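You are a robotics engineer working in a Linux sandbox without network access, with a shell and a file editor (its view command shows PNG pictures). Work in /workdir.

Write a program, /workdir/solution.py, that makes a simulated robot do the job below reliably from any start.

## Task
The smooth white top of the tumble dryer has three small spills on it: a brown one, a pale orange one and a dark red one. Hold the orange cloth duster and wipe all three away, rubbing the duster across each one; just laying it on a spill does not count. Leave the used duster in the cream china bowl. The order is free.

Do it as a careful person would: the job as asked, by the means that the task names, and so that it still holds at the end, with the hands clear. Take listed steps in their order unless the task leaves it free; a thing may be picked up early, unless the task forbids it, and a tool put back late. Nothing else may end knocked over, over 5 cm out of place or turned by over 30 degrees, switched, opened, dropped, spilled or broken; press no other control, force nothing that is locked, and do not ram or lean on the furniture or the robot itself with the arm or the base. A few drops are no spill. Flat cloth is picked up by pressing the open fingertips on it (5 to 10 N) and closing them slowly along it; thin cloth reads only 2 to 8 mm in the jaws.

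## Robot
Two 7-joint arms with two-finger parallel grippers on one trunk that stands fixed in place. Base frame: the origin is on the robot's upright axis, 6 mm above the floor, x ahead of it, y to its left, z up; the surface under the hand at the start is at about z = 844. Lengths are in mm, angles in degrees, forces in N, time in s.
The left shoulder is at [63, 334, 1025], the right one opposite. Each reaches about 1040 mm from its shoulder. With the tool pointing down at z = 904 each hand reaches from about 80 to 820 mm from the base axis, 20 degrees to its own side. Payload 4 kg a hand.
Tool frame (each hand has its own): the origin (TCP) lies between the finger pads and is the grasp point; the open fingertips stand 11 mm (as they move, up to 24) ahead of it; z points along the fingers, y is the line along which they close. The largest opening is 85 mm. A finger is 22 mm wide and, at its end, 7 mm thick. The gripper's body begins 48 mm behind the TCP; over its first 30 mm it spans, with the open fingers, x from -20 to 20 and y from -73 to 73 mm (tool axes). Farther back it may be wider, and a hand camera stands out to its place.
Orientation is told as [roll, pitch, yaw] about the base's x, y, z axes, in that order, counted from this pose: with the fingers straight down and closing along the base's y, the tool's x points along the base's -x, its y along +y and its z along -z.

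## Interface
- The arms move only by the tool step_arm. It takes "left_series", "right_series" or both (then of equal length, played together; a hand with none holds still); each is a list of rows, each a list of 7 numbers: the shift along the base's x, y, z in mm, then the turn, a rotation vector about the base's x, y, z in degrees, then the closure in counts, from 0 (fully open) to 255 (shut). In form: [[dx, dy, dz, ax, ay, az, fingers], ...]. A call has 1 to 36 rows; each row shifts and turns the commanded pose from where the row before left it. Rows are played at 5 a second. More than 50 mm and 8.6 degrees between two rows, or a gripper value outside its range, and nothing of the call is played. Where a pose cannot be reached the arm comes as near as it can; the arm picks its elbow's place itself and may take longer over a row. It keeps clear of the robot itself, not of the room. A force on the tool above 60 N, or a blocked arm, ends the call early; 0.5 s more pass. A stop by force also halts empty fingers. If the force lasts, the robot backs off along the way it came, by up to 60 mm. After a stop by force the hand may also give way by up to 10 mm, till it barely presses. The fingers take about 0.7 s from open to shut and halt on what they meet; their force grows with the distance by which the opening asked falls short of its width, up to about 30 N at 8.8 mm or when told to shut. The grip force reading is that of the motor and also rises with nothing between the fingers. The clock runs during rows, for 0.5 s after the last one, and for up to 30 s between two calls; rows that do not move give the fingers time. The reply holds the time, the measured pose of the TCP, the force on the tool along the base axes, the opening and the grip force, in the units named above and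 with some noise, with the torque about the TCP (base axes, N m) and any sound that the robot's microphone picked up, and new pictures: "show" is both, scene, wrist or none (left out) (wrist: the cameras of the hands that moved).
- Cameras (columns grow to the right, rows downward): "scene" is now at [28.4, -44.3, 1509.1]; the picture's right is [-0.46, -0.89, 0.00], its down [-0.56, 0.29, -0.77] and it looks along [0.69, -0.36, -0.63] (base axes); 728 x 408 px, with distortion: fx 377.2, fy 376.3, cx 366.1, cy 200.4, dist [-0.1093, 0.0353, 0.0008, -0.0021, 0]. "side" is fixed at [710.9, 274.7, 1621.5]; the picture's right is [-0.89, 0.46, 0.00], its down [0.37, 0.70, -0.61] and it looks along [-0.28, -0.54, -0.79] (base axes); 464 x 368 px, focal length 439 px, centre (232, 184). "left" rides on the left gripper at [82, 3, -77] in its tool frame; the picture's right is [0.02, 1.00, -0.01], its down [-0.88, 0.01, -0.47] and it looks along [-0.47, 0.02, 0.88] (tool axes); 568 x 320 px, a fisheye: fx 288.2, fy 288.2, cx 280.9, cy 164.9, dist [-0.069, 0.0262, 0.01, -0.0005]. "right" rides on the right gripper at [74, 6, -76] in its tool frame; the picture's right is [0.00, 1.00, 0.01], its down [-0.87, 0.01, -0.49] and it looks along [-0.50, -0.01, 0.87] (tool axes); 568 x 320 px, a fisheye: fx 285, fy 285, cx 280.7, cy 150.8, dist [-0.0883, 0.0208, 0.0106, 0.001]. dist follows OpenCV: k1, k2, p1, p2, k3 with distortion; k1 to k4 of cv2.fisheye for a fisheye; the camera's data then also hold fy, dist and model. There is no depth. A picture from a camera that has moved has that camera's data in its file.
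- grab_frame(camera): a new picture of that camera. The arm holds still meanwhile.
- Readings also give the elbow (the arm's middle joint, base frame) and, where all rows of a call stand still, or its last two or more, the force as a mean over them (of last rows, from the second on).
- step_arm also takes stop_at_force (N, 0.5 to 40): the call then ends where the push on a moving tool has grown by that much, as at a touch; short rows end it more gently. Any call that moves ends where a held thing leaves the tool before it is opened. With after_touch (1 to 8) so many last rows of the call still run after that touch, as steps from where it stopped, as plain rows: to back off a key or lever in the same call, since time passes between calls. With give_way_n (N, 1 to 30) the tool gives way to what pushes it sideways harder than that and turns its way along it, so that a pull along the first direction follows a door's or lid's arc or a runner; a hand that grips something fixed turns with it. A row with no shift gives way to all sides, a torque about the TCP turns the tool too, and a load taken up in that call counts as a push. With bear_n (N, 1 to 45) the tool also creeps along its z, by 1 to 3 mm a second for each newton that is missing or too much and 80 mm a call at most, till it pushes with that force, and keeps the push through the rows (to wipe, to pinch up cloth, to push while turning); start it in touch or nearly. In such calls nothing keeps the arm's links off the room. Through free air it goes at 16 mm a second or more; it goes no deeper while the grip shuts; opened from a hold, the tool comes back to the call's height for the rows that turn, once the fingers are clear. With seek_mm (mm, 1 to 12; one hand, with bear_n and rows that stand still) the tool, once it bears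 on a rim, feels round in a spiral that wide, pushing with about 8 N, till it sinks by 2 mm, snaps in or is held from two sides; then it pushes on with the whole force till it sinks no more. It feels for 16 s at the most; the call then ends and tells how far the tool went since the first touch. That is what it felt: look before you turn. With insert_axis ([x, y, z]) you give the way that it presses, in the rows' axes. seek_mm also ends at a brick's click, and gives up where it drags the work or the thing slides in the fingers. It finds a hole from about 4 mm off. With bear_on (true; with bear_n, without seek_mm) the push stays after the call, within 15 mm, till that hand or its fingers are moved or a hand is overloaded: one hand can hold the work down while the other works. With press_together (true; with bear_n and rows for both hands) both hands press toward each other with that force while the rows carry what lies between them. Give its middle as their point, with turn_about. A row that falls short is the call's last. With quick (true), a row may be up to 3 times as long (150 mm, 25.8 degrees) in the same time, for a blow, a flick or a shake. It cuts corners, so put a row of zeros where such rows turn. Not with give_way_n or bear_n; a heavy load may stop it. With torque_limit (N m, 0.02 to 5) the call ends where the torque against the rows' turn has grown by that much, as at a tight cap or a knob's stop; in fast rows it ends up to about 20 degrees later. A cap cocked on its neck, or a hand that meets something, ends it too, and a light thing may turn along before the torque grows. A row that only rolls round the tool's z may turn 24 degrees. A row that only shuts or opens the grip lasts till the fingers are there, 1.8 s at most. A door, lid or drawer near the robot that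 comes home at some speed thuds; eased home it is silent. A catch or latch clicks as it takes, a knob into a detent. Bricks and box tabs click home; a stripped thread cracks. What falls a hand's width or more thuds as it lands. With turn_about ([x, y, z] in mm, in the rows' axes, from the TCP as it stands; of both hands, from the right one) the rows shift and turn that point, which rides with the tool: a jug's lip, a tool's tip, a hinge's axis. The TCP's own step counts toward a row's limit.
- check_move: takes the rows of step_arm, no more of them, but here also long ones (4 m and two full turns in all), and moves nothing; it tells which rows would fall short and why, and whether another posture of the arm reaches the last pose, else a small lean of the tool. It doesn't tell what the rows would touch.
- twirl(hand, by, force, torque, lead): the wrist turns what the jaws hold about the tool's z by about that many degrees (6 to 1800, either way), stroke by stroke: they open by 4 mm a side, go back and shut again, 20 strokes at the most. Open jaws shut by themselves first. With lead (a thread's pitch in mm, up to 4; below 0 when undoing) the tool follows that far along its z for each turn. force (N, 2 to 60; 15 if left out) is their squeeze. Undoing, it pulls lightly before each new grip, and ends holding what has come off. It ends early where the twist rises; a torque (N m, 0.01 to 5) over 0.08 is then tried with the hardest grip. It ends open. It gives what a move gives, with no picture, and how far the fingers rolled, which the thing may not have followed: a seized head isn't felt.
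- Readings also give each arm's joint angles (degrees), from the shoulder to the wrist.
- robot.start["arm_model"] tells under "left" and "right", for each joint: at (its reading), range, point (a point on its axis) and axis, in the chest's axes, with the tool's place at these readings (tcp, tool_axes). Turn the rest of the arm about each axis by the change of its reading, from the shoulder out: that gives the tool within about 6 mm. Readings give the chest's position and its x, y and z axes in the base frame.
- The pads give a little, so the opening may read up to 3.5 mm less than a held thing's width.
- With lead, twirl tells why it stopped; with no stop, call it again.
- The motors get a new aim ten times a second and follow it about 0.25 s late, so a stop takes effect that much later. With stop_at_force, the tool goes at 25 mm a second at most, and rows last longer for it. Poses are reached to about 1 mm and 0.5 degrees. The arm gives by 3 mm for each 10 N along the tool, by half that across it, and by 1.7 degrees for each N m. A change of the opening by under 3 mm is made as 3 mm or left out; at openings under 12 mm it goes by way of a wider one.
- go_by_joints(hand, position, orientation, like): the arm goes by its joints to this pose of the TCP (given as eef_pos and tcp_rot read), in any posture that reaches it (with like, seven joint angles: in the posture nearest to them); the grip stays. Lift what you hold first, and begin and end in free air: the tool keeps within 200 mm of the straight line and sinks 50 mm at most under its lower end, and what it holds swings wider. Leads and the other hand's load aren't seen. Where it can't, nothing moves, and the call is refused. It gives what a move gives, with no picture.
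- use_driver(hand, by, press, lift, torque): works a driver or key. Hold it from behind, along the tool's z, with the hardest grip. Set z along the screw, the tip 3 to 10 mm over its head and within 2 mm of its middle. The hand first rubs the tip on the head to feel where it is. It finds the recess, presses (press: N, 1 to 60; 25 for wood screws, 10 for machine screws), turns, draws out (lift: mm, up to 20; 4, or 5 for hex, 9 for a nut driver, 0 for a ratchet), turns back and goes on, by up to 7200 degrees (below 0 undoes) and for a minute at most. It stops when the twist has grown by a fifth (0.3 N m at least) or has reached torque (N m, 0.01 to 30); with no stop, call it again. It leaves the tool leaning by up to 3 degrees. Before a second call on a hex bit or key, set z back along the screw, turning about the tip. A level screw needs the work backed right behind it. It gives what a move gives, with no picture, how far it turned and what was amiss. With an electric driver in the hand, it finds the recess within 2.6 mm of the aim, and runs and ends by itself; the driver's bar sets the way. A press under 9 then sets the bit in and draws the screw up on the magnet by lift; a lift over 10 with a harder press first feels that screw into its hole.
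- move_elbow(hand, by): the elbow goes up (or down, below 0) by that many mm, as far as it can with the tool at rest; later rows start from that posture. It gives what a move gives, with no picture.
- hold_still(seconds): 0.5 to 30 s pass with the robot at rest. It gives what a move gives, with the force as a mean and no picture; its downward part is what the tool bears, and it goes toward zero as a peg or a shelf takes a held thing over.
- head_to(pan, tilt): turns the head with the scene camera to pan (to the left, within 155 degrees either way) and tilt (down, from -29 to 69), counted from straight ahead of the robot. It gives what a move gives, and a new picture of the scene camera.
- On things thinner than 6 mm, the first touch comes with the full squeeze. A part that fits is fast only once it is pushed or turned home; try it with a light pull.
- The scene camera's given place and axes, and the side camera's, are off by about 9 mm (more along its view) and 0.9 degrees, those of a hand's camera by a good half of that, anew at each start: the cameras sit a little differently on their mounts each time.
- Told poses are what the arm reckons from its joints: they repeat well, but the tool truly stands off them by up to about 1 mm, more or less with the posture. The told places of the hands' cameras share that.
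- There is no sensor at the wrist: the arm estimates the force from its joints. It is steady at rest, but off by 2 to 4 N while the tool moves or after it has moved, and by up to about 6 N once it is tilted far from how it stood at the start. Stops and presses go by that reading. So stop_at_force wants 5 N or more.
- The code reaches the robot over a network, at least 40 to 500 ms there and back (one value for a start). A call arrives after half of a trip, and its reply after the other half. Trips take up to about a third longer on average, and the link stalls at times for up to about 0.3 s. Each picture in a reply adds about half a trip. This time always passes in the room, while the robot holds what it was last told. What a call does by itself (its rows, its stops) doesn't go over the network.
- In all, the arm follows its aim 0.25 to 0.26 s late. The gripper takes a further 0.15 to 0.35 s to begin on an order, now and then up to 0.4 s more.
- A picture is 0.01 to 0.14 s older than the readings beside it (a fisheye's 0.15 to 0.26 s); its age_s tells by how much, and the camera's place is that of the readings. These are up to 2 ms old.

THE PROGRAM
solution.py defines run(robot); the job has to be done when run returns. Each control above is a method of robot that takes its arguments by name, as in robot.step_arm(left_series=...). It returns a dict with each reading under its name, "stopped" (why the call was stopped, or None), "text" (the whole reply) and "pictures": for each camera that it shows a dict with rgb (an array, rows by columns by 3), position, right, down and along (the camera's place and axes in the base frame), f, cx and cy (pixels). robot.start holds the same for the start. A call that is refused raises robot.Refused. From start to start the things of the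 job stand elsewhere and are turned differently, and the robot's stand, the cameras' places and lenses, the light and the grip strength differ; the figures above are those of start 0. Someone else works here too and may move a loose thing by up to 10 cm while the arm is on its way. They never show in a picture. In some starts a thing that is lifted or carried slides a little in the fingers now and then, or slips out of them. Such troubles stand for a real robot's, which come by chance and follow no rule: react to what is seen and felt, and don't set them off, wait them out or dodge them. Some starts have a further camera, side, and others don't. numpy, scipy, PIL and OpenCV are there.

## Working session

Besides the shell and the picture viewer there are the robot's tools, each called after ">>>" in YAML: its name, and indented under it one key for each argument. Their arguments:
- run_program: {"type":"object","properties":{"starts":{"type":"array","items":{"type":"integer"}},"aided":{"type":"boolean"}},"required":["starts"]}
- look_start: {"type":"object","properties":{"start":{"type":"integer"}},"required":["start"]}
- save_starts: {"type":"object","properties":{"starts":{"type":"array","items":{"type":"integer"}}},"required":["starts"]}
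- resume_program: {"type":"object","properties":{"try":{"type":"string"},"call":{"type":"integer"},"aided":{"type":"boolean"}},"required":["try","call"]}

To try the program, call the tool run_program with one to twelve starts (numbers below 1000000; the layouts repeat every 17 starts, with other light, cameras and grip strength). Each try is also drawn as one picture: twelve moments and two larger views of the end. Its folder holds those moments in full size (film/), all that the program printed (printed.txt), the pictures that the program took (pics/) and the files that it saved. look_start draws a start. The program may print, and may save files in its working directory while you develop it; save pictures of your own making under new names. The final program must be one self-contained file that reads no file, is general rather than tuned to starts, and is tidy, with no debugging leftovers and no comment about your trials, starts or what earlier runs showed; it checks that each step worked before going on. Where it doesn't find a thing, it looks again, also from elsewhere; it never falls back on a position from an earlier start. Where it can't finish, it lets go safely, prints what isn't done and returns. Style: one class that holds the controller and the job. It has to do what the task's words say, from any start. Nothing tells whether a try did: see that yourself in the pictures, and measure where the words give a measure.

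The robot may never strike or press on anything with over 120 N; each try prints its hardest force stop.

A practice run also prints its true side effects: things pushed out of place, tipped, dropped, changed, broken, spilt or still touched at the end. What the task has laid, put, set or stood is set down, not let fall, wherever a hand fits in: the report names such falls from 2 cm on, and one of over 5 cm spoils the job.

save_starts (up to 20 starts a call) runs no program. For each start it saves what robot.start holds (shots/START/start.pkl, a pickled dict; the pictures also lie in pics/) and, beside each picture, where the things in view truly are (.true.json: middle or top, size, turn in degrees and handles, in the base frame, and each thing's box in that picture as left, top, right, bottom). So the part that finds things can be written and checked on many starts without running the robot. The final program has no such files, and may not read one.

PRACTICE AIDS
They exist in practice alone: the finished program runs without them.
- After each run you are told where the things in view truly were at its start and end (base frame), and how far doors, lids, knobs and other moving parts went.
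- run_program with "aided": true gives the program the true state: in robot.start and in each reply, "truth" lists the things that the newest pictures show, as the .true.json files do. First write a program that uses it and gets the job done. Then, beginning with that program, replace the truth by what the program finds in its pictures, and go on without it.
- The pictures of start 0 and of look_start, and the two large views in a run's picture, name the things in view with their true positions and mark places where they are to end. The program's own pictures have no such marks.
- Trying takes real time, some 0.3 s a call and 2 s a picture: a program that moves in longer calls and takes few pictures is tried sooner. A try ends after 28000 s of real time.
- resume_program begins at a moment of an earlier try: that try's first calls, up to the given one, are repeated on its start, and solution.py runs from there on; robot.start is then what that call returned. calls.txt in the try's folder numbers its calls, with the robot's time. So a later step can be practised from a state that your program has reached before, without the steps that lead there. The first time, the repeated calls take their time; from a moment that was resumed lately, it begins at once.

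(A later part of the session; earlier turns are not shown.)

View /workdir/view/a.png

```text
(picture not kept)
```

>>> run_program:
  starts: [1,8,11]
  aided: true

```text
start 1: the program ran to its end; ended at 108 s after 58 calls; force stops 0; side effects: none; picture: runs/005_start1/film.png
truly, at the start (base frame, mm): dusting cloth middle [583.0, -528.0, 853.0], its own corners [[494.0, -435.0, 853.0], [490.0, -612.0, 853.0], [667.0, -618.0, 853.0], [671.0, -441.0, 853.0]], 100% lying open; china bowl middle [632.0, -98.0, 886.0], turned -22.0 degrees; bottom left hardware drawers hardware drawer middle [212.0, -620.0, 1181.0], slid to 0.0 (shut 0.0, open 125.0); third left hardware drawers hardware drawer middle [212.0, -620.0, 1254.0], slid to 0.0 (shut 0.0, open 125.0); tumble dryer power button middle [281.0, -499.0, 762.0], slid to -0.0 (shut 0.0, open 2.0); tumble dryer start button middle [289.0, -604.0, 762.0], slid to -0.0 (shut 0.0, open 2.0); tumble dryer program dial middle [261.0, -345.0, 778.0], turned to 0.0 degrees (shut 0.0, open 315.0); tumble dryer water tank middle [329.0, -156.0, 770.0], slid to 0.0 (shut 0.0, open 200.0); nail brush middle [721.0, -337.0, 869.0], turned -54.0 degrees
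truly, at the end (base frame, mm): dusting cloth middle [628.0, -91.0, 869.0], its own corners [[569.0, -98.0, 875.0], [584.0, -115.0, 864.0], [679.0, -100.0, 857.0], [650.0, -69.0, 857.0]], 28% lying open; china bowl middle [632.0, -98.0, 886.0], turned -22.0 degrees; nail brush middle [721.0, -337.0, 869.0], turned -54.0 degrees; bottom left hardware drawers hardware drawer middle [212.0, -620.0, 1181.0], slid to 0.0 (shut 0.0, open 125.0); third left hardware drawers hardware drawer middle [212.0, -620.0, 1254.0], slid to 0.0 (shut 0.0, open 125.0); tumble dryer program dial middle [261.0, -345.0, 778.0], turned to 0.0 degrees (shut 0.0, open 315.0); tumble dryer water tank middle [329.0, -156.0, 770.0], slid to 0.0 (shut 0.0, open 200.0); second left hardware drawers hardware drawer middle [212.0, -620.0, 1327.0], slid to 0.0 (shut 0.0, open 125.0)
truly, parts that move: bottom left hardware drawers hardware drawer slides from 0 (shut) to 125 (open) mm: 0 at the start, 0 to 0 on the way, 0 at the end; third left hardware drawers hardware drawer slides from 0 (shut) to 125 (open) mm: 0 at the start, 0 to 0 on the way, 0 at the end; tumble dryer power button slides from 0 (shut) to 2 (open) mm: -0 at the start, -0 to -0 on the way, -0 at the end; tumble dryer start button slides from 0 (shut) to 2 (open) mm: -0 at the start, -0 to -0 on the way, -0 at the end; tumble dryer program dial turns from 0 (shut) to 315 (open) degrees: 0 at the start, 0 to 0 on the way, 0 at the end; tumble dryer water tank slides from 0 (shut) to 200 (open) mm: 0 at the start, 0 to 0 on the way, 0 at the end; second left hardware drawers hardware drawer slides from 0 (shut) to 125 (open) mm: 0 at the start, 0 to 0 on the way, 0 at the end; third second hardware drawers hardware drawer slides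 from 0 (shut) to 125 (open) mm: 0 at the start, 0 to 0 on the way, 0 at the end

start 8: the program ran to its end; ended at 102 s after 58 calls; force stops 0; side effects: none; picture: runs/005_start8/film.png
truly, at the start (base frame, mm): dusting cloth middle [517.0, -591.0, 846.0], its own corners [[448.0, -482.0, 846.0], [409.0, -655.0, 846.0], [582.0, -696.0, 846.0], [621.0, -523.0, 846.0]], 100% lying open; china bowl middle [731.0, -288.0, 882.0], turned 66.0 degrees; bottom left hardware drawers hardware drawer middle [135.0, -608.0, 1174.0], slid to 0.0 (shut 0.0, open 125.0); third left hardware drawers hardware drawer middle [135.0, -608.0, 1247.0], slid to 0.0 (shut 0.0, open 125.0); nail brush middle [685.0, -484.0, 862.0], turned -116.0 degrees; second left hardware drawers hardware drawer middle [135.0, -608.0, 1320.0], slid to 0.0 (shut 0.0, open 125.0); tumble dryer program dial middle [237.0, -348.0, 772.0], turned to 0.0 degrees (shut 0.0, open 315.0); bottom second hardware drawers hardware drawer middle [39.0, -596.0, 1174.0], slid to 0.0 (shut 0.0, open 125.0); tumble dryer water tank middle [341.0, -176.0, 764.0], slid to 0.0 (shut 0.0, open 200.0); third second hardware drawers hardware drawer middle [39.0, -596.0, 1247.0], slid to 0.0 (shut 0.0, open 125.0); top left hardware drawers hardware drawer middle [135.0, -608.0, 1393.0], slid to 0.0 (shut 0.0, open 125.0)
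truly, at the end (base frame, mm): dusting cloth middle [727.0, -291.0, 865.0], its own corners [[663.0, -307.0, 870.0], [700.0, -321.0, 850.0], [759.0, -252.0, 850.0], [746.0, -242.0, 850.0]], 30% lying open; china bowl middle [731.0, -288.0, 882.0], turned 66.0 degrees; nail brush middle [685.0, -484.0, 862.0], turned -116.0 degrees; bottom left hardware drawers hardware drawer middle [135.0, -608.0, 1174.0], slid to 0.0 (shut 0.0, open 125.0); third left hardware drawers hardware drawer middle [135.0, -608.0, 1247.0], slid to 0.0 (shut 0.0, open 125.0); tumble dryer program dial middle [237.0, -348.0, 772.0], turned to 0.0 degrees (shut 0.0, open 315.0); tumble dryer water tank middle [341.0, -176.0, 764.0], slid to 0.0 (shut 0.0, open 200.0); second left hardware drawers hardware drawer middle [135.0, -608.0, 1320.0], slid to 0.0 (shut 0.0, open 125.0)
truly, parts that move: bottom left hardware drawers hardware drawer slides from 0 (shut) to 125 (open) mm: 0 at the start, 0 to 0 on the way, 0 at the end; third left hardware drawers hardware drawer slides from 0 (shut) to 125 (open) mm: 0 at the start, 0 to 0 on the way, 0 at the end; second left hardware drawers hardware drawer slides from 0 (shut) to 125 (open) mm: 0 at the start, 0 to 0 on the way, 0 at the end; tumble dryer program dial turns from 0 (shut) to 315 (open) degrees: 0 at the start, 0 to 0 on the way, 0 at the end; bottom second hardware drawers hardware drawer slides from 0 (shut) to 125 (open) mm: 0 at the start, 0 to 0 on the way, 0 at the end; tumble dryer water tank slides from 0 (shut) to 200 (open) mm: 0 at the start, 0 to 0 on the way, 0 at the end; third second hardware drawers hardware drawer slides from 0 (shut) to 125 (open) mm: 0 at the start, 0 to 0 on the way, 0 at the end; top left hardware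 drawers hardware drawer slides from 0 (shut) to 125 (open) mm: 0 at the start, 0 to 0 on the way, 0 at the end

start 11: the program ran to its end; ended at 101 s after 58 calls; force stops 0; side effects: none; picture: runs/005_start11/film.png
truly, at the start (base frame, mm): dusting cloth middle [596.0, -440.0, 841.0], its own corners [[505.0, -348.0, 841.0], [503.0, -526.0, 841.0], [681.0, -529.0, 841.0], [683.0, -351.0, 841.0]], 100% lying open; china bowl middle [766.0, -51.0, 878.0], turned -162.0 degrees; bottom left hardware drawers hardware drawer middle [226.0, -537.0, 1169.0], slid to 0.0 (shut 0.0, open 125.0); third left hardware drawers hardware drawer middle [226.0, -537.0, 1242.0], slid to 0.0 (shut 0.0, open 125.0); second left hardware drawers hardware drawer middle [226.0, -537.0, 1315.0], slid to 0.0 (shut 0.0, open 125.0); bottom second hardware drawers hardware drawer middle [129.0, -545.0, 1169.0], slid to 0.0 (shut 0.0, open 125.0); third second hardware drawers hardware drawer middle [129.0, -545.0, 1242.0], slid to 0.0 (shut 0.0, open 125.0); second second hardware drawers hardware drawer middle [129.0, -545.0, 1315.0], slid to 0.0 (shut 0.0, open 125.0); tumble dryer water tank middle [337.0, -71.0, 759.0], slid to 0.0 (shut 0.0, open 200.0); bottom third hardware drawers hardware drawer middle [33.0, -554.0, 1169.0], slid to 0.0 (shut 0.0, open 125.0); third third hardware drawers hardware drawer middle [33.0, -554.0, 1242.0], slid to 0.0 (shut 0.0, open 125.0); second third hardware drawers hardware drawer middle [33.0, -554.0, 1315.0], slid to 0.0 (shut 0.0, open 125.0)
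truly, at the end (base frame, mm): dusting cloth middle [762.0, -46.0, 857.0], its own corners [[738.0, -80.0, 848.0], [751.0, -52.0, 845.0], [782.0, -13.0, 855.0], [762.0, -51.0, 849.0]], 22% lying open; china bowl middle [766.0, -51.0, 878.0], turned -162.0 degrees; bottom left hardware drawers hardware drawer middle [226.0, -537.0, 1169.0], slid to 0.0 (shut 0.0, open 125.0); third left hardware drawers hardware drawer middle [226.0, -537.0, 1242.0], slid to 0.0 (shut 0.0, open 125.0); tumble dryer program dial middle [271.0, -261.0, 767.0], turned to 0.0 degrees (shut 0.0, open 315.0); nail brush middle [779.0, -294.0, 857.0], turned -45.0 degrees; tumble dryer water tank middle [337.0, -71.0, 759.0], slid to 0.0 (shut 0.0, open 200.0); second left hardware drawers hardware drawer middle [226.0, -537.0, 1315.0], slid to 0.0 (shut 0.0, open 125.0)
truly, parts that move: bottom left hardware drawers hardware drawer slides from 0 (shut) to 125 (open) mm: 0 at the start, 0 to 0 on the way, 0 at the end; third left hardware drawers hardware drawer slides from 0 (shut) to 125 (open) mm: 0 at the start, 0 to 0 on the way, 0 at the end; second left hardware drawers hardware drawer slides from 0 (shut) to 125 (open) mm: 0 at the start, 0 to 0 on the way, 0 at the end; bottom second hardware drawers hardware drawer slides from 0 (shut) to 125 (open) mm: 0 at the start, 0 to 0 on the way, 0 at the end; third second hardware drawers hardware drawer slides from 0 (shut) to 125 (open) mm: 0 at the start, 0 to 0 on the way, 0 at the end; second second hardware drawers hardware drawer slides from 0 (shut) to 125 (open) mm: 0 at the start, 0 to 0 on the way, 0 at the end; tumble dryer water tank slides from 0 (shut) to 200 (open) mm: 0 at the start, 0 to 0 on the way, 0 at the end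; bottom third hardware drawers hardware drawer slides from 0 (shut) to 125 (open) mm: 0 at the start, 0 to 0 on the way, 0 at the end
```

```bash
cd /workdir/runs; ls; sed 's/\.0\b//g' 004*start1/log.txt
```

```text
002_start0
003_start0
005_start1
005_start11
005_start8sed: can't read 004*start1/log.txt: No such file or directory
```

```bash
cd /workdir/runs; sed 's/\.0\b//g; s/, /,/g' 005_start1/log.txt | cut -c1-150; du -sh 005_start1; ls 005_start1
```

```text
3 survey tips [355,-520,254] [-5,-18,-45] F [0,-1,1] op 85.3 el [212,399,1411] 
7 overlook/survey tips [451,-326,268] [0,0,16] F [-2,-4,1] op 85.3 el [137,-324,1438] 
7 look 1 [583,-528,853] [[494,-435,853],[490,-612,853],[667,-618,853],[671,-441,853]] 853 1 [632,-98,886]
7   = find_spills True top 839 brown [ 423. -163.] r28 pale orange [ 404. -334.] r29 dark red [ 565. -324.] r27 shifts [ 2. -1.  0.] [-6. 14.  0.]
7 look 2 [583,-528,853] [[494,-435,853],[490,-612,853],[667,-618,853],[671,-441,853]] 853 1 [632,-98,886]
7   = find_bowl True [636. -91.] 77 70
7 look 3 [583,-528,853] [[494,-435,853],[490,-612,853],[667,-618,853],[671,-441,853]] 853 1 [632,-98,886]
7   = find_bowl True [636. -91.] 77 70
7   = find_duster True [ 587. -530.] area 31244 clutter [([743,-348],3332)]
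7   = plan_pinch [ 580. -516.] -5 85
16 reach/aim_at_duster tips [581,-516,121] [0,0,-5] F [-2,-5,0] op 85.3 el [309,-377,1361] 
16 look 4 [583,-528,853] [[494,-435,853],[490,-612,853],[667,-618,853],[671,-441,853]] 853 1 [632,-98,886]
16   = find_bowl True [636. -91.] 77 70
16   = find_duster True [ 587. -526.] area 32928 clutter [([747,-352],3516)]
16   = plan_pinch [ 576. -516.] -5 85
20 reach/aim_at_duster tips [576,-517,120] [0,0,-5] F [-2,-2,1] op 85.3 el [307,-380,1362] 
24 reach/aim_at_duster tips [575,-516,40] [0,0,-5] F [-3,-2,2] op 85.3 el [330,-384,1343] 
24 look 5 [583,-528,853] [[494,-435,853],[490,-612,853],[667,-618,853],[671,-441,853]] 853 1 [632,-98,886]
24   = find_bowl True [636. -91.] 77 70
24   = find_duster True [ 587. -527.] area 33292 clutter [([745,-352],3716),([604,-596],164)]
24   = plan_pinch [ 588. -528.] -10 85
29 touch_down/pick_up tips [576,-516,15] [0,0,-5] F [-3,-2,2] op 85.3 el [340,-386,1334] stopped in row 12 (right hand): touch li
31 touch_down/pick_up tips [576,-516,15] [0,0,-5] F [-4,-1,8] op 85.7 el [340,-386,1334] 
41 pick_up tips [577,-516,1] [0,0,-5] F [-1,-3,6] op 2.4 el [335,-383,1339] 
42 rise_to/pick_up tips [576,-515,21] [0,0,-5] F [-3,-2,-1] op 2.4 el [327,-381,1346] 
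42   = pick_up True
45 touch_down/wipe tips [576,-516,1] [0,0,-5] F [-2,-2,2] op 2.4 el [334,-382,1340] stopped in row 8 (right hand): touch lin
46 touch_down/wipe tips [576,-516,1] [0,0,-5] F [-3,-2,9] op 2.4 el [334,-382,1340] 
54 rub/wipe tips [541,-468,1] [0,0,11] F [1,1,9] op 2.4 el [307,-353,1365] 
54 look 6 [553,-473,858] [[490,-417,853],[479,-544,853],[648,-504,853],[611,-399,853]] 884 0.62 [632,-98,886]
54   = find_bowl True [622. -83.] 77 70
54   = find_duster True [ 555. -468.] area 17388 clutter [([735,-342],4344)]
54   = stain_left 0
65 rub/wipe tips [548,-372,1] [0,0,15] F [-6,-1,7] op 2.4 el [303,-294,1366] 
65 look 7 [557,-379,857] [[460,-361,853],[486,-449,853],[653,-408,853],[608,-300,853]] 882 0.62 [632,-98,886]
65   = find_bowl True [622. -83.] 77 70
65   = find_duster True [ 557. -373.] area 16780 clutter [([734,-341],4368)]
65   = stain_left 0
75 rub/wipe tips [501,-288,1] [0,0,33] F [-5,2,8] op 2.4 el [261,-261,1388] 
75 look 8 [514,-287,857] [[432,-263,853],[477,-381,853],[611,-267,853],[537,-198,853]] 882 0.63 [632,-98,886]
75   = find_bowl True [622. -83.] 77 70
75   = find_duster True [ 511. -282.] area 16244 clutter [([737,-346],4840)]
75   = stain_left 0
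75   = wipe True
80 reach/put_in_bowl tips [501,-291,171] [0,-30,20] F [-2,-2,0] op 2.4 el [60,-336,1446] 
84 reach/put_in_bowl tips [623,-82,174] [0,-30,39] F [-1,-3,2] op 2.4 el [204,-260,1414] 
84 look 9 [629,-81,1002] [[582,-78,968],[609,-89,932],[651,-79,957],[675,-44,972]] 1061 0.25 [632,-98,886]
84   = find_bowl True [623. -88.] 77 70
88 reach/put_in_bowl tips [623,-88,107] [0,0,39] F [-1,-1,2] op 2.4 el [322,-179,1318] 
88 look 10 [625,-92,933] [[563,-97,921],[581,-122,881],[656,-106,880],[662,-61,878]] 982 0.25 [632,-98,886]
88   = find_bowl True [623. -91.] 73 70
95 reach/put_in_bowl tips [623,-88,11] [0,0,39] F [-2,-3,2] op 2.4 el [336,-167,1297] 
97 set_fingers/let_go tips [623,-88,15] [0,0,39] F [-2,-3,1] op 48.3 el [336,-167,1298] 
100 rise_to/let_go tips [623,-88,55] [0,0,39] F [-2,-3,0] op 48.3 el [329,-172,1308] 
101 set_fingers/let_go tips [623,-88,64] [0,0,39] F [-2,-3,-1] op 85.3 el [329,-172,1308] 
102 rise_to/let_go tips [623,-88,120] [0,0,39] F [-2,-3,-2] op 85.3 el [323,-179,1317] 
106 reach/overlook tips [450,-327,140] [0,0,16] F [-1,0,0] op 85.3 el [160,-290,1432] 
108 overlook/put_in_bowl tips [452,-327,270] [0,0,16] F [-2,-1,-1] op 85.3 el [139,-300,1437] 
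108 look 11 [628,-91,869] [[569,-98,875],[584,-115,864],[679,-100,857],[650,-69,857]] 899 0.28 [632,-98,886]
108   = find_bowl True [621. -91.] 77 70
108   = duster_in_bowl True
108   = put_in_bowl True
41M	005_start1
calls.txt
film
film.png
log.txt
look01.pkl
look02.pkl
look03.pkl
look04.pkl
look05.pkl
look06.pkl
look07.pkl
look08.pkl
look09.pkl
look10.pkl
look11.pkl
pics
printed.txt
solution.py
```

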